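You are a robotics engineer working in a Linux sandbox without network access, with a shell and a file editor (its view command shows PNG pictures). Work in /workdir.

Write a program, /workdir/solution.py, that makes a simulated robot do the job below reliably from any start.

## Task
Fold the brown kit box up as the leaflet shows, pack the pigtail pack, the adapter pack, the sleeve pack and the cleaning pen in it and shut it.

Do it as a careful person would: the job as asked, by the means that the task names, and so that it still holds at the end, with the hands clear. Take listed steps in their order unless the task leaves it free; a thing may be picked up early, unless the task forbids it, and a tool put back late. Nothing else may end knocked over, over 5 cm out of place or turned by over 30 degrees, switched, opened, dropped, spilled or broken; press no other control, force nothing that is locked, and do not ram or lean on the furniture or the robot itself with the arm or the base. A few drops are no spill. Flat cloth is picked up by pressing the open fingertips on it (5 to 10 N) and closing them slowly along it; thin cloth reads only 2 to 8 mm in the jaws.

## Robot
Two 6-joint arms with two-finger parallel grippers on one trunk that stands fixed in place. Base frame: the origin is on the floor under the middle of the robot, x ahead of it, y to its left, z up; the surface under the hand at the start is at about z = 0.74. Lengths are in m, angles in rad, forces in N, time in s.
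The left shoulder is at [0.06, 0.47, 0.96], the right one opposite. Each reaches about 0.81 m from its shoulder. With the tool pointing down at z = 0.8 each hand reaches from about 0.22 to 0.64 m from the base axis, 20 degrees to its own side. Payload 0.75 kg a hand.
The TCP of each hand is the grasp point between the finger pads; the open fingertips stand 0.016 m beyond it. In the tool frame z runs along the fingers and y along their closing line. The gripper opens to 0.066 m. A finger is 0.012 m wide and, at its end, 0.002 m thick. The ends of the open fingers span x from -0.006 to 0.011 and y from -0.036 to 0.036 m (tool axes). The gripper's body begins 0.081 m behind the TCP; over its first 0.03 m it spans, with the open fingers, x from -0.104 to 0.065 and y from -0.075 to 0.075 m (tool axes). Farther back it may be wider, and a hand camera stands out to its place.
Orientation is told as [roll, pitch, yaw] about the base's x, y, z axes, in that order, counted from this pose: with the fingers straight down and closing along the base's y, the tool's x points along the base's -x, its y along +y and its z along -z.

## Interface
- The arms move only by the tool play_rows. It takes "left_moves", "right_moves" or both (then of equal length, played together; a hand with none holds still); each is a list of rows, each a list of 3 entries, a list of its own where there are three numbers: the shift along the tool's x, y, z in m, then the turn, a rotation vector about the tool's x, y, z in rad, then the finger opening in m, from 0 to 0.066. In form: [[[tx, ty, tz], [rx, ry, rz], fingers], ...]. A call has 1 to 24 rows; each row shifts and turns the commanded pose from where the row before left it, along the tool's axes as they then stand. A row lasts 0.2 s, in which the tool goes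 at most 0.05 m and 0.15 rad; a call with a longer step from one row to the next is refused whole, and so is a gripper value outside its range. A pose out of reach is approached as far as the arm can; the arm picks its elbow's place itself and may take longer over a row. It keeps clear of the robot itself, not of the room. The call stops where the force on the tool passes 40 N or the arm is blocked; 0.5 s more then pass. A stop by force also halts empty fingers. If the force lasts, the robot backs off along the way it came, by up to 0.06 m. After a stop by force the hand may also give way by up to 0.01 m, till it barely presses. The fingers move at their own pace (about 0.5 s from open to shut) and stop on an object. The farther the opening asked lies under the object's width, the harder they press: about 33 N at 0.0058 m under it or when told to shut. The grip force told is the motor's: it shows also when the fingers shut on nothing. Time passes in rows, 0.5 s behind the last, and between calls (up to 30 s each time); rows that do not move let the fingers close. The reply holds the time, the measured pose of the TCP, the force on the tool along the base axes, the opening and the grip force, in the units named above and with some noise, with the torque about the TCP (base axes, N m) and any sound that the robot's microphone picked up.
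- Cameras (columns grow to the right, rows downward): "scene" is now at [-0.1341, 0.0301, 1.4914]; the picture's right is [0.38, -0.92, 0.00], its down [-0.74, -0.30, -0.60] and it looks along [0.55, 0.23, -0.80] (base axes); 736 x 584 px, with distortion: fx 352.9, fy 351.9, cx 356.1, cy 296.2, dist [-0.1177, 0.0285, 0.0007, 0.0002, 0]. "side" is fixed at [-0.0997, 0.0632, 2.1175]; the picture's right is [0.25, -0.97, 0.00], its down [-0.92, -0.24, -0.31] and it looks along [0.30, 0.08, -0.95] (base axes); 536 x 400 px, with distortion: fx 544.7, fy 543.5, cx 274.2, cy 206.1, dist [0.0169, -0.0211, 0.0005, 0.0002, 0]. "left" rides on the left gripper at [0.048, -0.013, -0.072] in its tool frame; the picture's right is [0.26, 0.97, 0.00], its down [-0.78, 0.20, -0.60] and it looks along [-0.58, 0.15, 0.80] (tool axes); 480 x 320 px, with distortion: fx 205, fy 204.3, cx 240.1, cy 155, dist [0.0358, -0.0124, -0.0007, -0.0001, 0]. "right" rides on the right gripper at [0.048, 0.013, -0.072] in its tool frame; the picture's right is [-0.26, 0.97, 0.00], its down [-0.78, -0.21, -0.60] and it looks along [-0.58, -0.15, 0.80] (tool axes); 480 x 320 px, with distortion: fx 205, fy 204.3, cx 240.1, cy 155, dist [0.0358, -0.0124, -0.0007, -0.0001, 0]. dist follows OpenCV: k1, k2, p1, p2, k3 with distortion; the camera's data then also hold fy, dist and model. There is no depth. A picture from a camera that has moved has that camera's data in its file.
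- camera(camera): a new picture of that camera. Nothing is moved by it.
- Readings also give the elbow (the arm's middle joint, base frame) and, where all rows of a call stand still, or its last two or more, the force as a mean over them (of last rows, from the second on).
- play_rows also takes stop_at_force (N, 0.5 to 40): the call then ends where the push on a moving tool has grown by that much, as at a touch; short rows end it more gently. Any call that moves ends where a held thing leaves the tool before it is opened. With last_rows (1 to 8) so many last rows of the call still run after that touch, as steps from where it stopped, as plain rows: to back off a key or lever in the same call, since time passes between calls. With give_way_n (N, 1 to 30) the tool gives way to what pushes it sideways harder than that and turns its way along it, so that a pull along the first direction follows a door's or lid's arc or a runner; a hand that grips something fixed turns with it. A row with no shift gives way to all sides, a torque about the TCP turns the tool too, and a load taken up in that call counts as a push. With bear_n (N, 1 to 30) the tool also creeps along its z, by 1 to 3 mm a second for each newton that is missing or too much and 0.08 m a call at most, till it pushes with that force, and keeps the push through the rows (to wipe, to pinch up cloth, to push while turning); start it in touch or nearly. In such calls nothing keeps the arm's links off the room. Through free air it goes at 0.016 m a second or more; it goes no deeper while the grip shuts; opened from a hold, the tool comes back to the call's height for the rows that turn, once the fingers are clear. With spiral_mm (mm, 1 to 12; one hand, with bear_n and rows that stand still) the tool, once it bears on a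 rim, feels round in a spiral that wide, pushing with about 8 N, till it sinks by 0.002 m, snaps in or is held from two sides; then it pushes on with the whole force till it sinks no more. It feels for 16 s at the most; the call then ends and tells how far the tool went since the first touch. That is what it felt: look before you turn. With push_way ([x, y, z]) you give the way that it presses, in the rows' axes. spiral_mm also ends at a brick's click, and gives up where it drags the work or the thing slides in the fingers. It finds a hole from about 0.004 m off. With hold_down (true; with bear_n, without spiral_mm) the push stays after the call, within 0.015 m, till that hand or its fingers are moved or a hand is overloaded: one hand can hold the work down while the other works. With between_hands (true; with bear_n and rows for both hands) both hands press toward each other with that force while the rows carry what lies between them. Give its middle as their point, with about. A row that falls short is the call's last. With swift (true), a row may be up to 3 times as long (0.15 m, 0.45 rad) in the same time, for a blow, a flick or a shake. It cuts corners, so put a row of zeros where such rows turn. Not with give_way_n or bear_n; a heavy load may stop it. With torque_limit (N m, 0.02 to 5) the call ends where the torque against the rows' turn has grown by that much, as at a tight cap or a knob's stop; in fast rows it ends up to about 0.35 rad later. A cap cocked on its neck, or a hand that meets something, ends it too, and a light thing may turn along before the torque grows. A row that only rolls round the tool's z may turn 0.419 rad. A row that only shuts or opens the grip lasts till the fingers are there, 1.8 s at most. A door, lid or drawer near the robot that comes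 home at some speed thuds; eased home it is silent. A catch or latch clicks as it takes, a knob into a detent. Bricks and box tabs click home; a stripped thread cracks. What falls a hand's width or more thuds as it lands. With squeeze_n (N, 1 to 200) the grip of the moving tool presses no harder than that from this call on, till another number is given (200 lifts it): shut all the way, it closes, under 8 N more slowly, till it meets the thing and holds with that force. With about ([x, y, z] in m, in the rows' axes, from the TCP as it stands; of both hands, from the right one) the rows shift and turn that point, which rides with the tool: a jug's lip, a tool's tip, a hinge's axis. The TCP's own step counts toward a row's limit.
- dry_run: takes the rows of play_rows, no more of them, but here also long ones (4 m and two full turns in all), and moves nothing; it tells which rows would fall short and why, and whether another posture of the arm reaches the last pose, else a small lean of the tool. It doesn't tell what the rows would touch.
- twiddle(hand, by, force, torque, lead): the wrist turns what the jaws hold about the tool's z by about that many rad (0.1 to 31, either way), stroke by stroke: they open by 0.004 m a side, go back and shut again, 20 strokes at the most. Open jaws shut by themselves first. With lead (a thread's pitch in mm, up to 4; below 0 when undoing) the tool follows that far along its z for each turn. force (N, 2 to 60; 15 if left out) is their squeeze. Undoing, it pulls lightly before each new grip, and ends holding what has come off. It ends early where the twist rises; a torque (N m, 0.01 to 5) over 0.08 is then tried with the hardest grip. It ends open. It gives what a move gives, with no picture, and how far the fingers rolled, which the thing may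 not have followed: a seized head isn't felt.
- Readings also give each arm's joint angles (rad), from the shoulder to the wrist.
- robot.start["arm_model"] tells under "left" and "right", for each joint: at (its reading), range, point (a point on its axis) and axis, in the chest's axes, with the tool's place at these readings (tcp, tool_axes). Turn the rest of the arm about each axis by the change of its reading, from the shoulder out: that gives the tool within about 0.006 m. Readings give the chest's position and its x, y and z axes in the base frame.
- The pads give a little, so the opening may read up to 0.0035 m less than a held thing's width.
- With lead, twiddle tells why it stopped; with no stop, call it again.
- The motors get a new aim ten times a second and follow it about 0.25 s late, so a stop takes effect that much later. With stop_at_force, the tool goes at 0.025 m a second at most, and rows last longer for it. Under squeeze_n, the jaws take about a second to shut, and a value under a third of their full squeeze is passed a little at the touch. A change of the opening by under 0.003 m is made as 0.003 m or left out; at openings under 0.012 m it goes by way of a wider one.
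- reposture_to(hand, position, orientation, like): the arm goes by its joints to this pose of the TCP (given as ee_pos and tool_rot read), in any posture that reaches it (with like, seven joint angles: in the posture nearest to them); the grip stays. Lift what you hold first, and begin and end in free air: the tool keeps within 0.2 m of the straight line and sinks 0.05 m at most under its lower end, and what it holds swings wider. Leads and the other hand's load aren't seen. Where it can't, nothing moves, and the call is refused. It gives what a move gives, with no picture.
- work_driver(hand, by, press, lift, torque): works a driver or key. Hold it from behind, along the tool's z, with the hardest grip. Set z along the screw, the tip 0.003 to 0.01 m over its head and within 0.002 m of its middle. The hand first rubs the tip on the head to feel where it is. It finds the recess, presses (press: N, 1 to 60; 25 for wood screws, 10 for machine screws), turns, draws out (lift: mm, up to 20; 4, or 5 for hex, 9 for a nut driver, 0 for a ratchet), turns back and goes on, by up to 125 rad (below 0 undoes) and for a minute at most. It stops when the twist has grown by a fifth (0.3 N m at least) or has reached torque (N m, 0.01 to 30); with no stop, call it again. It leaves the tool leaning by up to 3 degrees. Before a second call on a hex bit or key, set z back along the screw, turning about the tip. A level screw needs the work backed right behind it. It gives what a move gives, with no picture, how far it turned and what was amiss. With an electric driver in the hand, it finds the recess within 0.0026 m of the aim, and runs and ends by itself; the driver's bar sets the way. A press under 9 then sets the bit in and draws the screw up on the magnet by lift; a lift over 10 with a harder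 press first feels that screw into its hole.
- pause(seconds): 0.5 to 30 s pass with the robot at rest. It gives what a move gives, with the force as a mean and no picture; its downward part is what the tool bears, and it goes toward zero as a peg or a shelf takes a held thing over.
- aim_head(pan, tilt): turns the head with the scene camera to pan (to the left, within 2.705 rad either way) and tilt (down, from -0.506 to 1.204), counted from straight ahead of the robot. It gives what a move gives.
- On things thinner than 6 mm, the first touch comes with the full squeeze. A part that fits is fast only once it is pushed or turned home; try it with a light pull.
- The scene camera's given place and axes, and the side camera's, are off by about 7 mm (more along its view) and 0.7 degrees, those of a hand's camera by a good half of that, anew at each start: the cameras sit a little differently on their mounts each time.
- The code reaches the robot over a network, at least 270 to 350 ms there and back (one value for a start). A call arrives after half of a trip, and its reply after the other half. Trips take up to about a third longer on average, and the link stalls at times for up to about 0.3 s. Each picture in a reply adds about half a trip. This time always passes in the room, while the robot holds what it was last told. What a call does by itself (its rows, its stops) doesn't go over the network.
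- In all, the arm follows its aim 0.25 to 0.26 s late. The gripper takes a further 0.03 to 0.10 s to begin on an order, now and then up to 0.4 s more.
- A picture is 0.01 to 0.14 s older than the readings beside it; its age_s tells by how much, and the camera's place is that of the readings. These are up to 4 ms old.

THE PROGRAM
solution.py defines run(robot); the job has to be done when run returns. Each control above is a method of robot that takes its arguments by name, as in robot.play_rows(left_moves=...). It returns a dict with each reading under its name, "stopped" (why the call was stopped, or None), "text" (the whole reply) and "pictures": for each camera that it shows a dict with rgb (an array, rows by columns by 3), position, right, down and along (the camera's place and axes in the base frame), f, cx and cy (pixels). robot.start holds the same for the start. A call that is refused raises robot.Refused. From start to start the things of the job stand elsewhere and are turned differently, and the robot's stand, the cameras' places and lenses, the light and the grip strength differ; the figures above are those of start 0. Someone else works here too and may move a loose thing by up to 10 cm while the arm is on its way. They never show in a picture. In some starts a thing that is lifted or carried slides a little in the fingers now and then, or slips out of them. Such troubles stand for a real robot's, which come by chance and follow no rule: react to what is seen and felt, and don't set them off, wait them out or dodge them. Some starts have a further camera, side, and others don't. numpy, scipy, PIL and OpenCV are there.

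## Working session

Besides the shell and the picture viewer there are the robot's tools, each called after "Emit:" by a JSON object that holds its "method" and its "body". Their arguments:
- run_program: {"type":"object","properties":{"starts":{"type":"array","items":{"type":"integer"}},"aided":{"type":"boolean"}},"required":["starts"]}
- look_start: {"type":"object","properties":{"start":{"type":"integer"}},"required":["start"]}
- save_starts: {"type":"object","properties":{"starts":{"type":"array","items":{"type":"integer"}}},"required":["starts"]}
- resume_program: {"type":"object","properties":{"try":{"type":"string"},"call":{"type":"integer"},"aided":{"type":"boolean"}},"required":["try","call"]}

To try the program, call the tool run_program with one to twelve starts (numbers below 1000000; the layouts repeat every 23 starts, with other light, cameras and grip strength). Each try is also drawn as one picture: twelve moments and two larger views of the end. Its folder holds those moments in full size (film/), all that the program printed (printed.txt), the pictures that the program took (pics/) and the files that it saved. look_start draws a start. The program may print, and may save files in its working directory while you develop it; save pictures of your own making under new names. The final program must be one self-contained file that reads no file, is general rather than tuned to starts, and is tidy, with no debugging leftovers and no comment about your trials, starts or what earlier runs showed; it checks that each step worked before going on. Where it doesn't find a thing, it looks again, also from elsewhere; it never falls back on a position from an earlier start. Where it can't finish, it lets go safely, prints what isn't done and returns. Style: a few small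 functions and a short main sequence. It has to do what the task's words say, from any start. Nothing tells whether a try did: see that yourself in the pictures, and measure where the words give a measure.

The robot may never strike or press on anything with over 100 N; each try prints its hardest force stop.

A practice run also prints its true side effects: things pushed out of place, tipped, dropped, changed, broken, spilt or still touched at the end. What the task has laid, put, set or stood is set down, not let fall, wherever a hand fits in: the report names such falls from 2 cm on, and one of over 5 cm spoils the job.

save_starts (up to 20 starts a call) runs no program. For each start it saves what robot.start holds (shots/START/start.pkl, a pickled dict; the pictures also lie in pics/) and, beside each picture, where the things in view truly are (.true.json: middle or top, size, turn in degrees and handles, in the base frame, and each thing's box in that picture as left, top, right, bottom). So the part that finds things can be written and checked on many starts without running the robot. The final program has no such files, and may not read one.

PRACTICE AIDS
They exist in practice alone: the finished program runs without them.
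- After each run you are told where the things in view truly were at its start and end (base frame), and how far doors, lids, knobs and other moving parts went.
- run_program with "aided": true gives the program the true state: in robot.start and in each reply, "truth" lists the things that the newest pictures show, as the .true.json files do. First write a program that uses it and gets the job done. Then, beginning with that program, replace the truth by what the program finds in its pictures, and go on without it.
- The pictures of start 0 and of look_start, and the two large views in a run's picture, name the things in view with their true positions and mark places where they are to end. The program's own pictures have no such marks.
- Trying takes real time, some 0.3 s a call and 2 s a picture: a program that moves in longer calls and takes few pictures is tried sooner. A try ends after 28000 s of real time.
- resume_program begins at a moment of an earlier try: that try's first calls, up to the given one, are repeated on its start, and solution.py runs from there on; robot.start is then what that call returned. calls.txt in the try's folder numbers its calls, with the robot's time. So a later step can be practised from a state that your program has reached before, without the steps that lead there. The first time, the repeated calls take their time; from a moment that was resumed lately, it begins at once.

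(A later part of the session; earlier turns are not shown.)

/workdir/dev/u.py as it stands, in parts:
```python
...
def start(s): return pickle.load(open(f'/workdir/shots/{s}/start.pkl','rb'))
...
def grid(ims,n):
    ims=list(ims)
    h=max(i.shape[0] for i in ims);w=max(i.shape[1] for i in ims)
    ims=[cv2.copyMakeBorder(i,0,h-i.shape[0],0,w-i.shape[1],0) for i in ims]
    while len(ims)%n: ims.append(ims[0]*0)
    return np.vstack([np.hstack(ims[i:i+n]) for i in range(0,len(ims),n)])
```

View /workdir/dev/a.png

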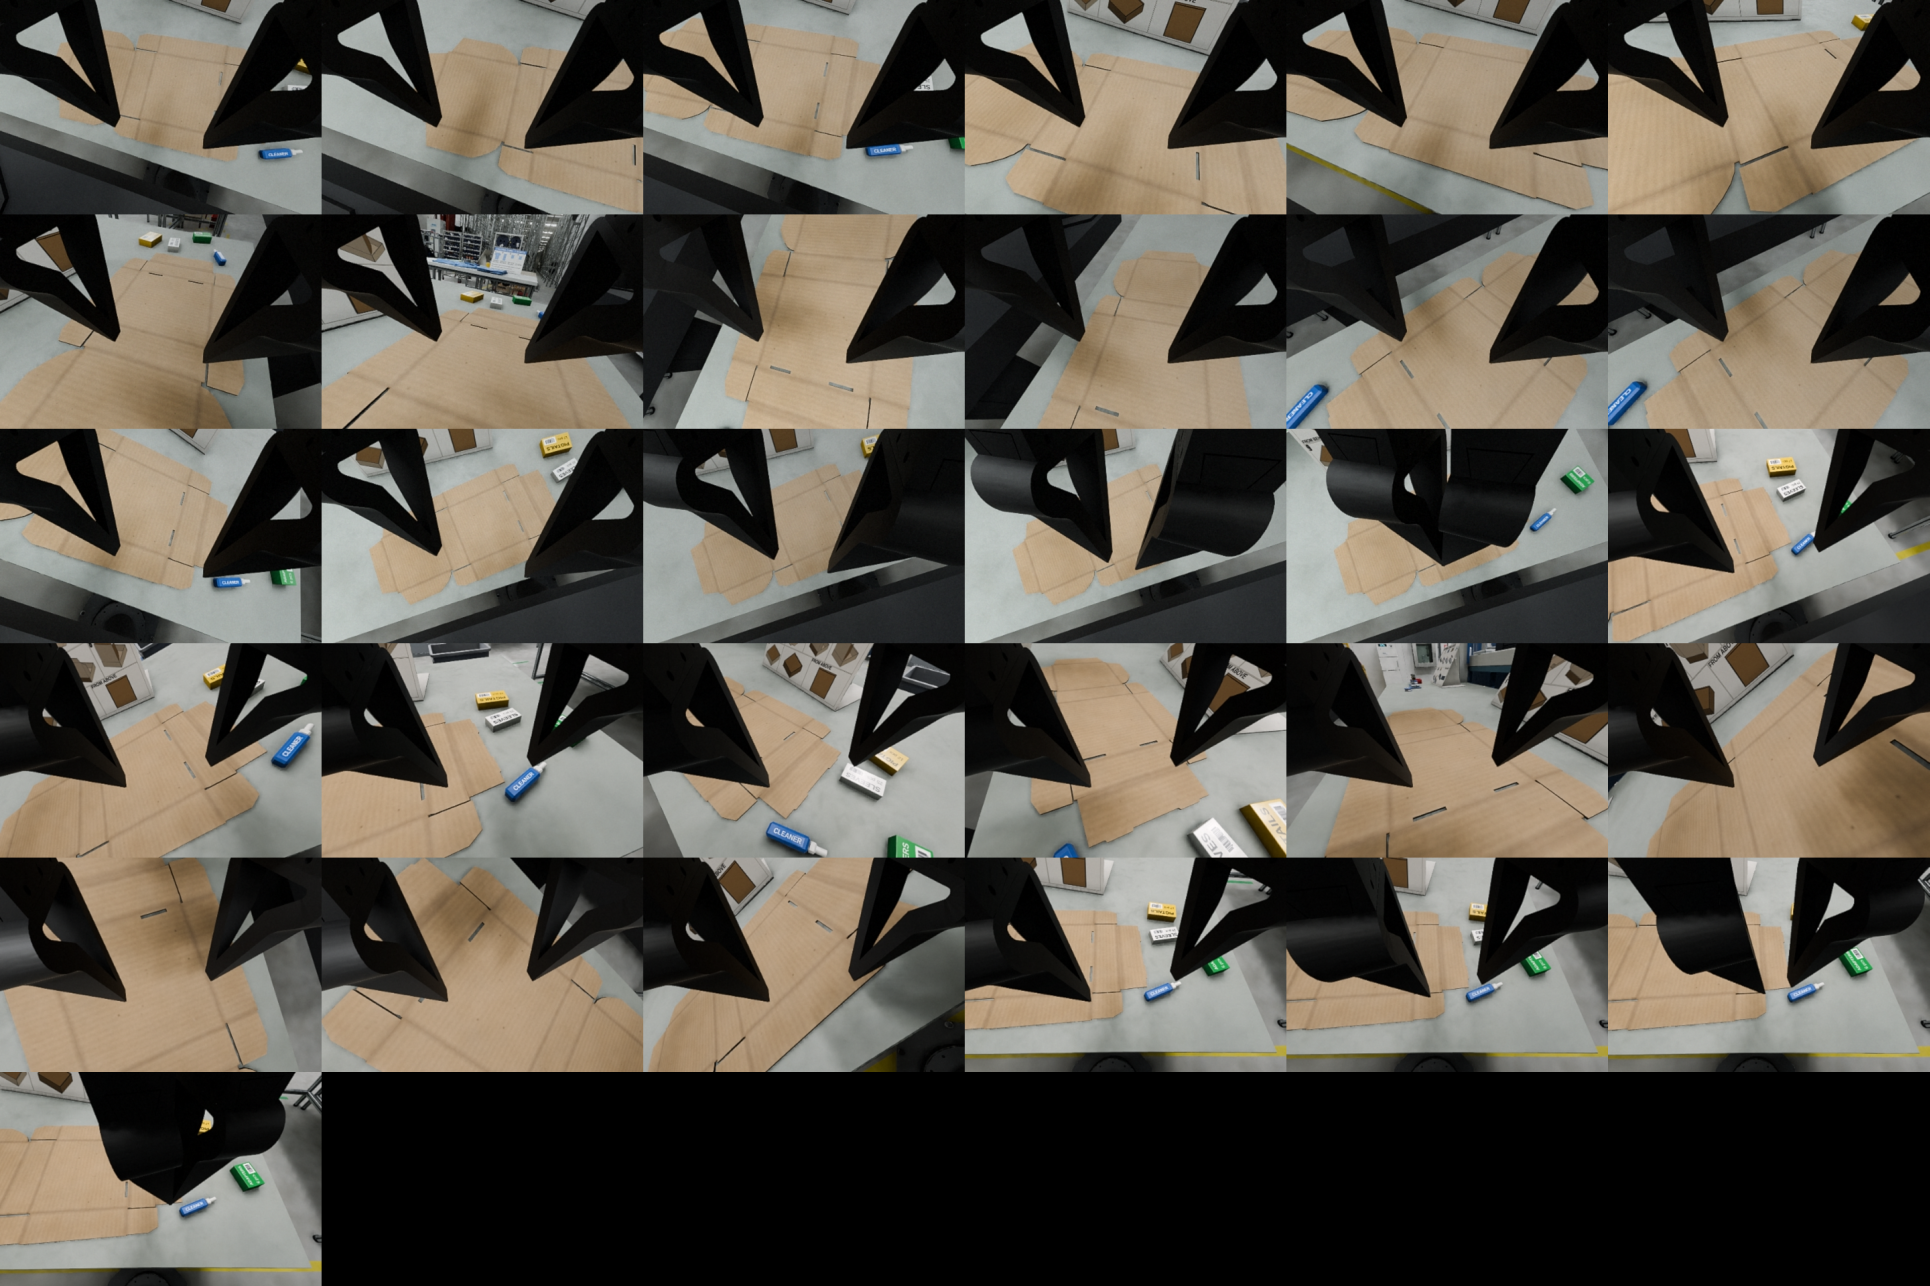

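```bash
cd /workdir/dev; cat > v.py <<'E'
from u import *
from scipy.spatial.transform import Rotation as Rot
from scipy.ndimage import map_coordinates
from scipy.optimize import least_squares
def T4(R=np.eye(3),p=(0,0,0)):
    T=np.eye(4);T[:3,:3]=R;T[:3,3]=p;return T
def camT(p):
    R=np.array([p['right'],p['down'],p['along']]).T
    return T4(Rot.from_matrix(R).as_matrix(),p['position'])
def twist(x): return T4(Rot.from_rotvec(x[:3]).as_matrix(),x[3:])
def project(p,T,P):
    q=(P-T[:3,3])@T[:3,:3]; z=np.maximum(q[...,2],1e-3)
    x,y=q[...,0]/z,q[...,1]/z; k1,k2,p1,p2,k3=p['dist']; r=np.minimum(x*x+y*y,3); f=1+k1*r+k2*r*r
    return np.stack([(x*f+2*p1*x*y+p2*(r+2*x*x))*p['f']+p['cx'],(y*f+p1*(r+2*y*y)+2*p2*x*y)*p['fy']+p['cy']],-1)
HALF=[(0,-201.5),(33,-201.5),(33,-203.5),(71,-203.5),(71,-201.5),(88,-201.5),(88,-147),(137,-147),(144.7,-128),(144.7,128),(137,147),(93,147),(88,148),(102,157),(116,174),(129.5,200),(129.5,296),(88,308),(84,318),(72,362.5),(0,362.5)]
def outline(H=HALF,step=4):
    H=np.array(H,float); poly=np.vstack([H,H[::-1]*[-1,1]])
    P=[];N=[]
    for a,b in zip(poly[:-1],poly[1:]):
        L=np.linalg.norm(b-a)
        if L<8: continue
        n=int(L/step); t=(np.arange(n)+.5)/n
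        t=t[(t*L>2.5)&((1-t)*L>2.5)]
        P.append(a+t[:,None]*(b-a)); N.append(np.tile([(b-a)[1]/L,-(b-a)[0]/L],(len(t),1)))
    P=np.vstack(P)/1000;N=np.vstack(N)
    return np.c_[P,P[:,0]*0],np.c_[N,N[:,0]*0]
def feats(rgb):
    f=cv2.GaussianBlur(rgb.astype(np.float32),(0,0),.7)
    chroma=(f[...,0]-f[...,2])/(f[...,0]+f[...,2]+12)
    lum=f.mean(2)
    dark=cv2.dilate((lum<0.38*np.percentile(lum,80)).astype(np.uint8),np.ones((3,3),np.uint8))
    dark=cv2.dilate(cv2.morphologyEx(dark,cv2.MORPH_OPEN,np.ones((7,7),np.uint8)),np.ones((3,3),np.uint8))
    return chroma,lum,dark.astype(np.float32)
def samp(im,uv,c=0): return map_coordinates(im,[uv[...,1],uv[...,0]],order=1,cval=c)
def search(p,F,T,P,N,rng):
    uv=project(p,T,P); t=project(p,T,P+np.cross([0,0,1],N)*1e-3)-uv
    n=np.c_[t[:,1],-t[:,0]]; n/=np.linalg.norm(n,axis=1)[:,None]+1e-9
    n*=np.sign(((project(p,T,P+N*1e-3)-uv)*n).sum(1))[:,None]
    s=np.arange(-rng-2,rng+2.01,.5); L=uv[:,None]+s[None,:,None]*n[:,None]
    c=samp(F[0],L); bad=samp(F[2],L,1)>0
    g=c[:,:-6]-c[:,6:]; b=bad[:,:-6]|bad[:,6:]|bad[:,3:-3]; g[b]=0; s=s[3:-3]
    k=np.clip(g.argmax(1),1,len(s)-2); i=np.arange(len(k))
    a,m,d=g[i,k-1],g[i,k],g[i,k+1]
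    off=s[k]+.5*np.clip(.5*(a-d)/np.minimum(a-2*m+d,-1e-6),-1,1)
    ok=(m>.08)&(a>0)&(d>0)&(m>=a)&(m>=d)&(((P-T[:3,3])@T[:3,2])>.02)
    return ok,uv+off[:,None]*n,n
def fitcam(p,P,N,T=None):
    F=feats(p['rgb']); T=camT(p) if T is None else T
    best=(-1e9,)
    for a in np.radians(np.arange(-7,7.1,1)):
      for b in np.radians(np.arange(-7,7.1,1)):
        for c in np.radians(np.arange(-6,6.1,3)):
            U=T@twist(np.array([a,b,c,0,0,0])); i,o=project(p,U,P[::3]-N[::3]*.006),project(p,U,P[::3]+N[::3]*.006)
            sc=(np.clip(samp(F[0],i)-samp(F[0],o),-.2,.2)*(samp(F[2],i,1)+samp(F[2],o,1)==0)).sum()
            if sc>best[0]: best=(sc,U)
    T=best[1]
    for rng in (12,8,5,3,2,2):
        facing=((T[:3,3]-P)*N).sum(1)>0
        Q=P+np.where(facing,-.0015,.0015)[:,None]*[0,0,1]
        ok,uv,n=search(p,F,T,Q,N,rng)
        f=lambda x:np.r_[((project(p,T@twist(x),Q[ok])-uv[ok])*n[ok]).sum(1),x*5]
        r=least_squares(f,np.zeros(6),loss='soft_l1' if rng>5 else 'cauchy',f_scale=max(rng/6,.4)); T=T@twist(r.x)
    return T,r,ok,uv
def boxT(c,yaw): return T4(Rot.from_euler('z',yaw).as_matrix(),c)
E
cat > x.py <<'E'
from v import *
L=pickle.load(open('../runs/004_start7/log.pkl','rb'))
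B=boxT([.398,.134,.7415],np.radians(4.4))
P,N=outline(); P=P@B[:3,:3].T+B[:3,3]; N=N@B[:3,:3].T
ims=[];out=[]
for k,r in enumerate(L[1:]):
    (h,p),=r['pictures'].items()
    T,res,ok,uv=fitcam(p,P,N); T0=camT(p)
    sd=np.sqrt(np.diag(np.linalg.inv(res.jac.T@res.jac)))*.4
    print(k,h,ok.sum(),'rms %.2f'%np.sqrt(np.median(res.fun**2)),'rot',np.degrees(Rot.from_matrix(T[:3,:3]@T0[:3,:3].T).as_rotvec()).round(1),'pos',((T[:3,3]-T0[:3,3])*1000).round(1),'sd',(sd[3:]*1000).round(1))
    out.append((h,T,res.jac.T@res.jac,r))
    im=p['rgb'][:,:,::-1].copy()
    for a in project(p,T,P): 
        if abs(a).max()<2000: cv2.circle(im,tuple(np.round(a).astype(int)),0,(0,0,255))
    if h in('left','right'): ims.append(im)
pickle.dump(out,open('fits7.pkl','wb'))
cv2.imwrite('a.png',grid([ims[i] for i in (0,1,2,3,4,5,6,8,9,17,18,20,21,22,24,25)],4))
E
time python3 x.py
```

```text
0 scene 358 rms 0.29 rot [ 0.2  0.1 -0.8] pos [ -5.7   1.4 -11.7] sd [2.  1.3 1.2]
1 side 360 rms 0.29 rot [-0.4 -0.7 -0.3] pos [-25.2   9.4   0.4] sd [6.1 4.6 1.2]
2 left 212 rms 0.34 rot [-3.3  2.2  3.3] pos [ 1.1  1.4 14.3] sd [0.9 1.  0.3]
3 left 172 rms 0.28 rot [-4.9  3.6  4.9] pos [17.7  4.1 15.8] sd [0.6 1.6 0.5]
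4 left 222 rms 0.32 rot [-3.3  3.   3.3] pos [ 2.1  1.8 16.8] sd [0.5 0.7 0.4]
5 left 109 rms 0.20 rot [-3.4  1.2  4.7] pos [-5.  -3.7  8. ] sd [1.  0.9 0.2]
6 left 196 rms 0.19 rot [-2.9  2.1  5.8] pos [-0.7 -7.2 10.1] sd [0.2 0.2 0.1]
7 left 135 rms 0.19 rot [-3.   0.6  6.4] pos [-5.4 -6.9  5.6] sd [0.3 1.2 0.6]
8 left 148 rms 0.28 rot [-3.5  0.   6.4] pos [-11.2  -0.6   3.7] sd [0.6 0.3 0.2]
9 left 113 rms 0.11 rot [-3.4  0.6  6.6] pos [-4.9  8.6  5.4] sd [0.8 0.9 1.2]
10 left 87 rms 0.29 rot [-3.4  8.3  4. ] pos [30.6  0.1 -3.6] sd [2.2 3.9 1.2]
11 left 185 rms 0.27 rot [-4.   2.8  4.1] pos [ 5.6  1.6 12. ] sd [0.9 1.  0.6]
12 left 151 rms 0.27 rot [-3.7  1.2  3.3] pos [-5.  -0.5 10.1] sd [1.1 0.8 0.2]
13 left 150 rms 0.31 rot [-3.8  1.2  3.4] pos [-4.8 -0.2 10.3] sd [1.1 0.9 0.2]
14 left 169 rms 0.18 rot [-2.9  2.4  5.3] pos [ 1.2 -3.1 13.2] sd [0.8 0.4 0.2]
15 left 257 rms 0.27 rot [-3.4  1.5  2.2] pos [-3.4  8.4  9.1] sd [1.2 1.3 0.3]
16 left 213 rms 0.30 rot [-3.4  1.6  2.2] pos [-2.1  8.1  9.7] sd [1.5 2.1 0.5]
17 left 185 rms 0.26 rot [-3.5  1.4  2. ] pos [-4.6  9.6  9.3] sd [1.3 2.5 0.7]
18 left 183 rms 0.33 rot [-2.7  1.9  2. ] pos [-0.2  0.7  8.6] sd [1.9 1.8 1.2]
19 right 168 rms 0.18 rot [-0.6 -5.1 -3.9] pos [-16.1  20.9  -2.8] sd [1.6 0.7 0.7]
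20 right 154 rms 0.15 rot [ 1.1 -3.1 -2.6] pos [-16.1  17.6   5.8] sd [1.2 0.8 0.4]
21 right 87 rms 0.14 rot [ 1.  -5.3 -1.8] pos [-18.6  20.   -1.2] sd [1.2 2.5 0.9]
22 right 202 rms 0.23 rot [ 0.5 -4.9 -2.1] pos [-20.9  12.3   1.2] sd [0.8 0.6 0.3]
23 right 229 rms 0.24 rot [ 0.8 -4.  -2.1] pos [-18.8   6.2   4.8] sd [0.4 0.3 0.2]
24 right 179 rms 0.22 rot [ 0.8 -2.6 -2.1] pos [-17.4   3.3   2.3] sd [0.7 0.5 0.2]
25 right 97 rms 0.23 rot [ 2.  -0.5  0.1] pos [15.3 25.9 -7.9] sd [ 6.   9.2 17.4]
26 right 48 rms 0.16 rot [-0.3 -1.7 -3.1] pos [-5.  10.   6.1] sd [2.9 8.5 1.3]
27 right 108 rms 0.21 rot [ 0.8 -0.5 -2.7] pos [-1.3  3.   4. ] sd [1.  0.4 0.4]
28 right 146 rms 0.08 rot [ 1.7 -1.8 -1.6] pos [-18.3  15.7  10.7] sd [0.8 0.2 0.4]
29 right 168 rms 0.20 rot [-0.2 -6.2 -3.2] pos [-21.2  20.3  -7.4] sd [1.1 2.4 1.3]
30 right 153 rms 0.21 rot [-0.4 -6.1 -3.3] pos [-21.2  21.1  -6.8] sd [1.8 2.4 1.3]
31 right 151 rms 0.18 rot [-0.3 -6.1 -3.2] pos [-21.2  20.8  -6.4] sd [0.6 1.9 1.1]
32 right 131 rms 0.19 rot [-0.3 -6.  -3.3] pos [-20.7  21.   -5.1] sd [1.3 3.4 2.6]
real	0m6.456s
user	0m6.326s
sys	0m0.156s
```

View /workdir/dev/a.png

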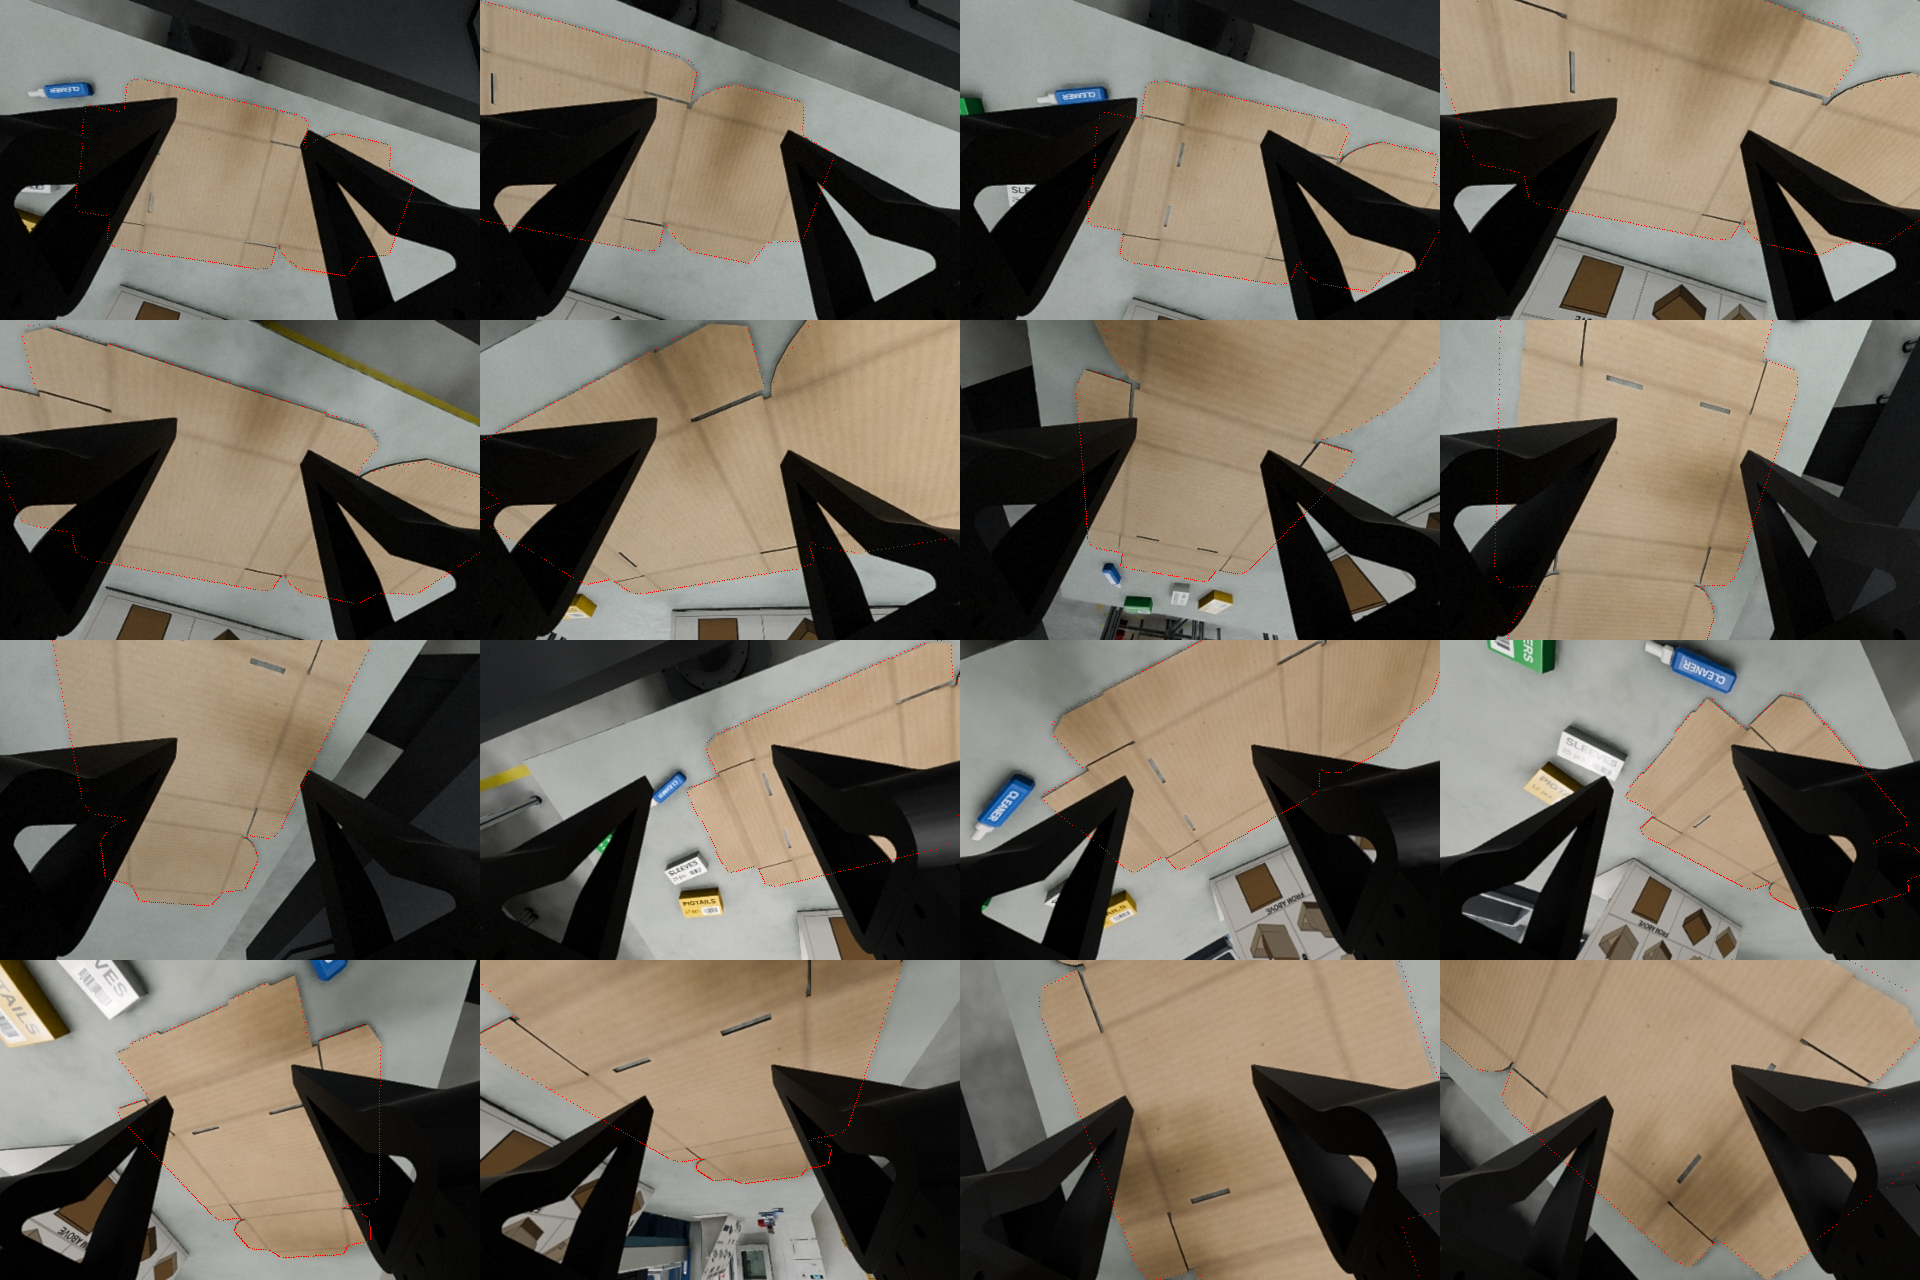

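```bash
cd /workdir/dev; cat > x.py <<'E'
from v import *
out=pickle.load(open('fits7.pkl','rb'))
B=boxT([.398,.134,.7415],np.radians(4.4))
S=.3
v,u=np.meshgrid(np.arange(380,-215,-S),np.arange(160,-160,-S))
P=np.stack([u,v,u*0+1.5],-1)/1000@B[:3,:3].T+B[:3,3]
acc=0;W=0
for k in (4,5,6,7,8,11,12,13,14,20,22,23,24,27,28,2):
    h,T,H,r=out[k]; p=r['pictures'][h]; F=feats(p['rgb'])
    uv=project(p,T,P).astype(np.float32)
    d=P-T[:3,3]; L=np.linalg.norm(d,axis=-1)
    w=(abs(d[...,2])/L/L**2)**3*(cv2.remap(cv2.dilate(F[2],np.ones((5,5))),uv,None,cv2.INTER_LINEAR,borderValue=1)==0)*(d@T[:3,2]>0.03)
    acc=acc+w[...,None]*cv2.remap(p['rgb'][:,:,::-1],uv,None,cv2.INTER_CUBIC);W=W+w
im=(acc/(W[...,None]+1e-9)); im=np.clip((im-60)*1.6,0,255).astype(np.uint8)
for y in range(-200,380,20):
    c=int((380-y)/S); cv2.line(im,(c,0),(c,10),(0,0,255)); cv2.putText(im,str(y),(c-14,24),0,.4,(0,0,255))
    for x in range(-140,160,20): cv2.circle(im,(c,int((160-x)/S)),1,(255,0,0))
for x in range(-140,160,20):
    c=int((160-x)/S); cv2.putText(im,str(x),(0,c+4),0,.4,(0,0,255))
cv2.imwrite('a.png',im)
E
python3 x.py
cat > k.py <<'E'
from v import *
R0=np.diag([-1.,1,-1])
def rpy(r,p,y): return Rot.from_euler('xyz',[r,p,y]).as_matrix()@R0
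J=[0,1,3,4,5,6]
class Arm:
    def __init__(s,st,h):
        m=st['arm_model'][h]; c=np.array([0,0,.96]); s.at=np.array(m['at'])[J]; s.pt=np.array(m['point'])[J]+c; s.ax=np.array(m['axis'])[J]
        s.ax/=np.linalg.norm(s.ax,axis=1)[:,None]
        s.T0=T4(Rot.from_matrix(np.array(m['tool_axes']).T).as_matrix(),np.array(m['tcp'])+c); s.rng=np.array(m['range'])[J]
    def fk(s,q):
        T=np.eye(4);pts=[];axs=[]
        for a,p,d in zip(s.ax,s.pt,q-s.at):
            pts.append(T[:3,:3]@p+T[:3,3]);axs.append(T[:3,:3]@a)
            R=Rot.from_rotvec(a*d).as_matrix();T=T@T4(R,p-R@p)
        return T@s.T0,np.array(pts),np.array(axs)
def meas(r,h): return T4(rpy(*r[h+'_tool_rot']),r[h+'_ee_pos'])
def logT(T): return np.r_[Rot.from_matrix(T[:3,:3]).as_rotvec(),T[:3,3]]
E
cat > y.py <<'E'
from k import *
out=pickle.load(open('fits7.pkl','rb')); st=start(7)
for h,ks in (('left',[2,4,5,6,7,8,9,11,12,13,14,15,16,17]),('right',[19,20,21,22,23,24,27,28,29,30])):
    A=Arm(st,h); D=[]
    for k in ks:
        _,T,H,r=out[k]; q=np.array(r[h+'_joint angles'])[J]; M=meas(r,h); F,pts,axs=A.fk(q)
        mount=np.linalg.inv(M)@camT(r['pictures'][h])
        Jv=np.cross(axs,M[:3,3]-pts); tau=Jv@r[h+'_force']+axs@r[h+'_ft_torque']
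        dq=np.linalg.solve(np.c_[axs,Jv].T,np.r_[Rot.from_matrix(M[:3,:3]@r['cmd'][h][1].T).as_rotvec(),M[:3,3]-r['cmd'][h][0]])
        Tt=T@np.linalg.inv(mount)
        de=np.linalg.solve(np.c_[axs,Jv].T,np.r_[Rot.from_matrix(Tt[:3,:3]@M[:3,:3].T).as_rotvec(),Tt[:3,3]-M[:3,3]])
        print(k,'fkerr',(logT(np.linalg.inv(F)@M)*1000).round(1),'tau',tau.round(2),'dq',(dq*1000).round(0),'| true-read',np.degrees(de).round(1),((Tt-M)[:3,3]*1000).round(0))
    print(mount)
E
python3 y.py
```

```text
2 fkerr [ 2.  -1.5  0.6  0.3 -0.4 -0.3] tau [ 0.8   0.31  2.27 -0.14  1.31 -0.01] dq [  2. -11.   7.  -1.  -5.   3.] | true-read [-1.5 -1.5  0.4  4.3  0.   1.1] [-3. -3. 13.]
4 fkerr [-0.2  0.9 -1.1 -0.3  0.1 -0. ] tau [ 0.48  0.79  2.84 -0.29  1.96 -0.03] dq [  1.  -2.  -3. -11.   3.  -1.] | true-read [-1.5 -1.9  1.1  4.7 -0.4  1.1] [-3. -2. 15.]
5 fkerr [-1.9  0.5  1.4  0.3  0.1  0.4] tau [-0.03  0.11 -2.64  0.06 -1.67  0.03] dq [ 5. 15. -6.  1.  4.  0.] | true-read [-0.3 -1.9  1.8  3.7 -1.7  2.3] [-8. -4.  6.]
6 fkerr [-1.1  0.7 -0.2  0.3  0.2  0.2] tau [ 0.    0.26 -2.04  0.06 -1.26  0.03] dq [  1.  15. -11.  -1.   7.   2.] | true-read [-0.7 -1.2  0.1  4.3 -0.2  2.5] [-5. -6.  8.]
7 fkerr [ 0.5  0.4 -0.2 -0.2  0.1 -0. ] tau [-0.2   0.48 -1.74 -0.07 -1.12  0.01] dq [ 2. 14. -8.  1.  2.  3.] | true-read [-0.5 -1.6  0.8  4.  -0.8  3. ] [-4. -5.  6.]
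8 fkerr [-0.6  0.3  0.2 -0.   0.6 -0.2] tau [-0.09  1.66  0.85  0.01 -0.36  0.02] dq [ 4. 13.  6.  7. -1.  4.] | true-read [-0.9 -2.3  1.7  4.  -1.2  2.9] [-6. -3.  7.]
9 fkerr [-0.1 -0.8 -2.2  0.1 -0.5  0.2] tau [ 0.64 -0.01  1.62 -0.25  1.12 -0.08] dq [ 4. -7.  6. 10.  3. -2.] | true-read [-2.3 -2.3  2.9  6.  -1.6 -0.7] [ 3.  8. 10.]
11 fkerr [ 1.1  1.6  1.4  0.4  0.3 -0. ] tau [-0.16  1.    2.86 -0.    1.64  0.01] dq [  0. -12.  11.   2.  -7.  -0.] | true-read [-1.5 -0.9 -0.4  5.   0.1  1.2] [-1. -5. 10.]
12 fkerr [ 1.   0.  -0.3 -0.   0.3  0.1] tau [ 0.24 -0.23 -2.55  0.07 -1.72  0.03] dq [ -12.   26.  -27.  113.   83. -513.] | true-read [ 0.1 -1.7  1.1  3.2 -1.2  2.4] [-8. -7.  9.]
13 fkerr [-1.  -0.1  1.4 -0.2  0.6 -0.4] tau [ 0.14 -0.65 -2.7  -0.13 -1.63 -0.01] dq [  67.   68. -386.  153.  498. -814.] | true-read [ 0.  -1.8  1.2  3.2 -1.3  2.4] [-8. -7.  9.]
14 fkerr [ 0.2 -0.1  1.9 -0.   0.   0. ] tau [ 0.21  1.17  1.19 -0.29  0.17 -0.06] dq [  24.  -85. -186.  -74.  748. -470.] | true-read [-1.  -1.7  1.   4.2 -0.9  2.2] [-1. -4. 13.]
15 fkerr [-0.4  0.1  1.5  0.4 -0.2  0.2] tau [ 0.55  0.39  2.11  0.15  1.36 -0.04] dq [  84.  203. -529. -231.  476. -545.] | true-read [-1.4 -3.1  3.4  3.9 -2.   1.1] [-6.  4.  8.]
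16 fkerr [-0.3  0.4  0.4 -0.  -0.2 -0.2] tau [ 0.25  0.35  2.09  0.03  1.39 -0.03] dq [  83.  212. -545. -233.  485. -551.] | true-read [-1.5 -2.8  2.8  4.  -1.6  1.1] [-5.  3.  9.]
17 fkerr [-0.7  0.2 -0.6  0.4 -0.1  0.2] tau [ 0.21  0.24  1.72 -0.09  1.18  0.03] dq [  84.  214. -551. -232.  489. -549.] | true-read [-1.3 -3.7  4.2  3.8 -2.4  0.9] [-7.  5.  9.]
[[ 0.2561 -0.7758 -0.5767  0.0483]
 [ 0.9667  0.2057  0.1526 -0.0129]
 [ 0.0002 -0.5965  0.8026 -0.0718]
 [ 0.      0.      0.      1.    ]]
19 fkerr [-0.6  0.7  0.8  0.3  0.3  0. ] tau [ 0.96  1.67  3.27 -0.17  2.43  0.03] dq [ 3. -5.  8. -6. -6.  5.] | true-read [ 3.2 -0.1 -0.9 -3.6 -3.2  6.5] [-10.  18.  -0.]
20 fkerr [ 0.6 -0.1 -1.   0.3  0.   0.1] tau [-0.69 -0.38 -3.15  0.05 -2.3   0.04] dq [ -2.  31. -21.  -6.  15.   4.] | true-read [ 3.1 -0.5 -0.5 -4.2 -2.5  6.8] [-12.  17.   9.]
21 fkerr [ 0.5 -0.9 -1.5 -0.1 -0.  -0. ] tau [-0.11  0.46 -2.34  0.02 -2.09  0.02] dq [  1.  25. -24.  -5.  14.   1.] | true-read [ 4.1 -0.5  0.2 -4.3 -3.2  7.7] [-13.  20.   3.]
22 fkerr [ 1.2  0.3 -1.6  0.1 -0.  -0.4] tau [ 0.21  0.26 -2.1   0.08 -1.77 -0.01] dq [ 1. 23. -6. -4. -3.  0.] | true-read [ 3.6 -2.4  3.1 -3.7 -4.1  7.1] [-14.  11.   5.]
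23 fkerr [-1.   0.9 -1.1 -0.4  0.5  0.1] tau [-0.16  1.08  3.02 -0.12  1.98 -0.03] dq [ -3. -12.  17.  -4.  -7.   4.] | true-read [ 2.5 -3.2  4.6 -2.9 -4.5  5.5] [-12.   7.   7.]
24 fkerr [ 0.5  0.6 -1.8 -0.   0.2  0.6] tau [ 0.26 -0.64 -0.07  0.    0.28 -0.04] dq [ -3.  -4.  -8. -11.   8.   4.] | true-read [ 2.1 -3.1  5.3 -2.3 -5.4  4. ] [-13.   3.   4.]
27 fkerr [-1.1  0.5  1.8  0.1  0.4 -0.3] tau [-0.96  0.94 -2.54 -0.26 -2.19 -0.23] dq [   9.   60.  -57.  146.   32. -466.] | true-read [ 0.8 -0.2 -0.1 -2.2 -1.5  4.5] [0. 5. 4.]
28 fkerr [ 1.3 -0.1 -1.1 -0.5 -0.5  0.2] tau [-0.23  0.98 -1.84  0.02 -1.18 -0.04] dq [ -22.  -31.  174.  331.  -92. -653.] | true-read [ 3.1 -1.  -0.2 -6.3 -2.4  9.2] [-16.  16.  13.]
29 fkerr [ 3.4  1.2 -1.4  0.2 -0.2  0.5] tau [ 0.43  0.91  2.75  0.03  1.9  -0.  ] dq [  27. -122.  254. -131. -144. -303.] | true-read [ 4.  -0.7  0.9 -4.1 -4.4  7.2] [-13.  18.  -4.]
30 fkerr [-0.1 -0.8 -1.   0.2  0.3 -0.6] tau [ 0.27  0.73  1.68  0.04  1.06 -0.  ] dq [  27. -122.  249. -133. -140. -303.] | true-read [ 4.  -0.4  0.3 -4.1 -3.9  7.4] [-13.  18.  -3.]
[[-0.2558 -0.7756 -0.5771  0.0484]
 [ 0.9667 -0.2064 -0.1511  0.0126]
 [-0.0019 -0.5965  0.8026 -0.0726]
 [ 0.      0.      0.      1.    ]]
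```

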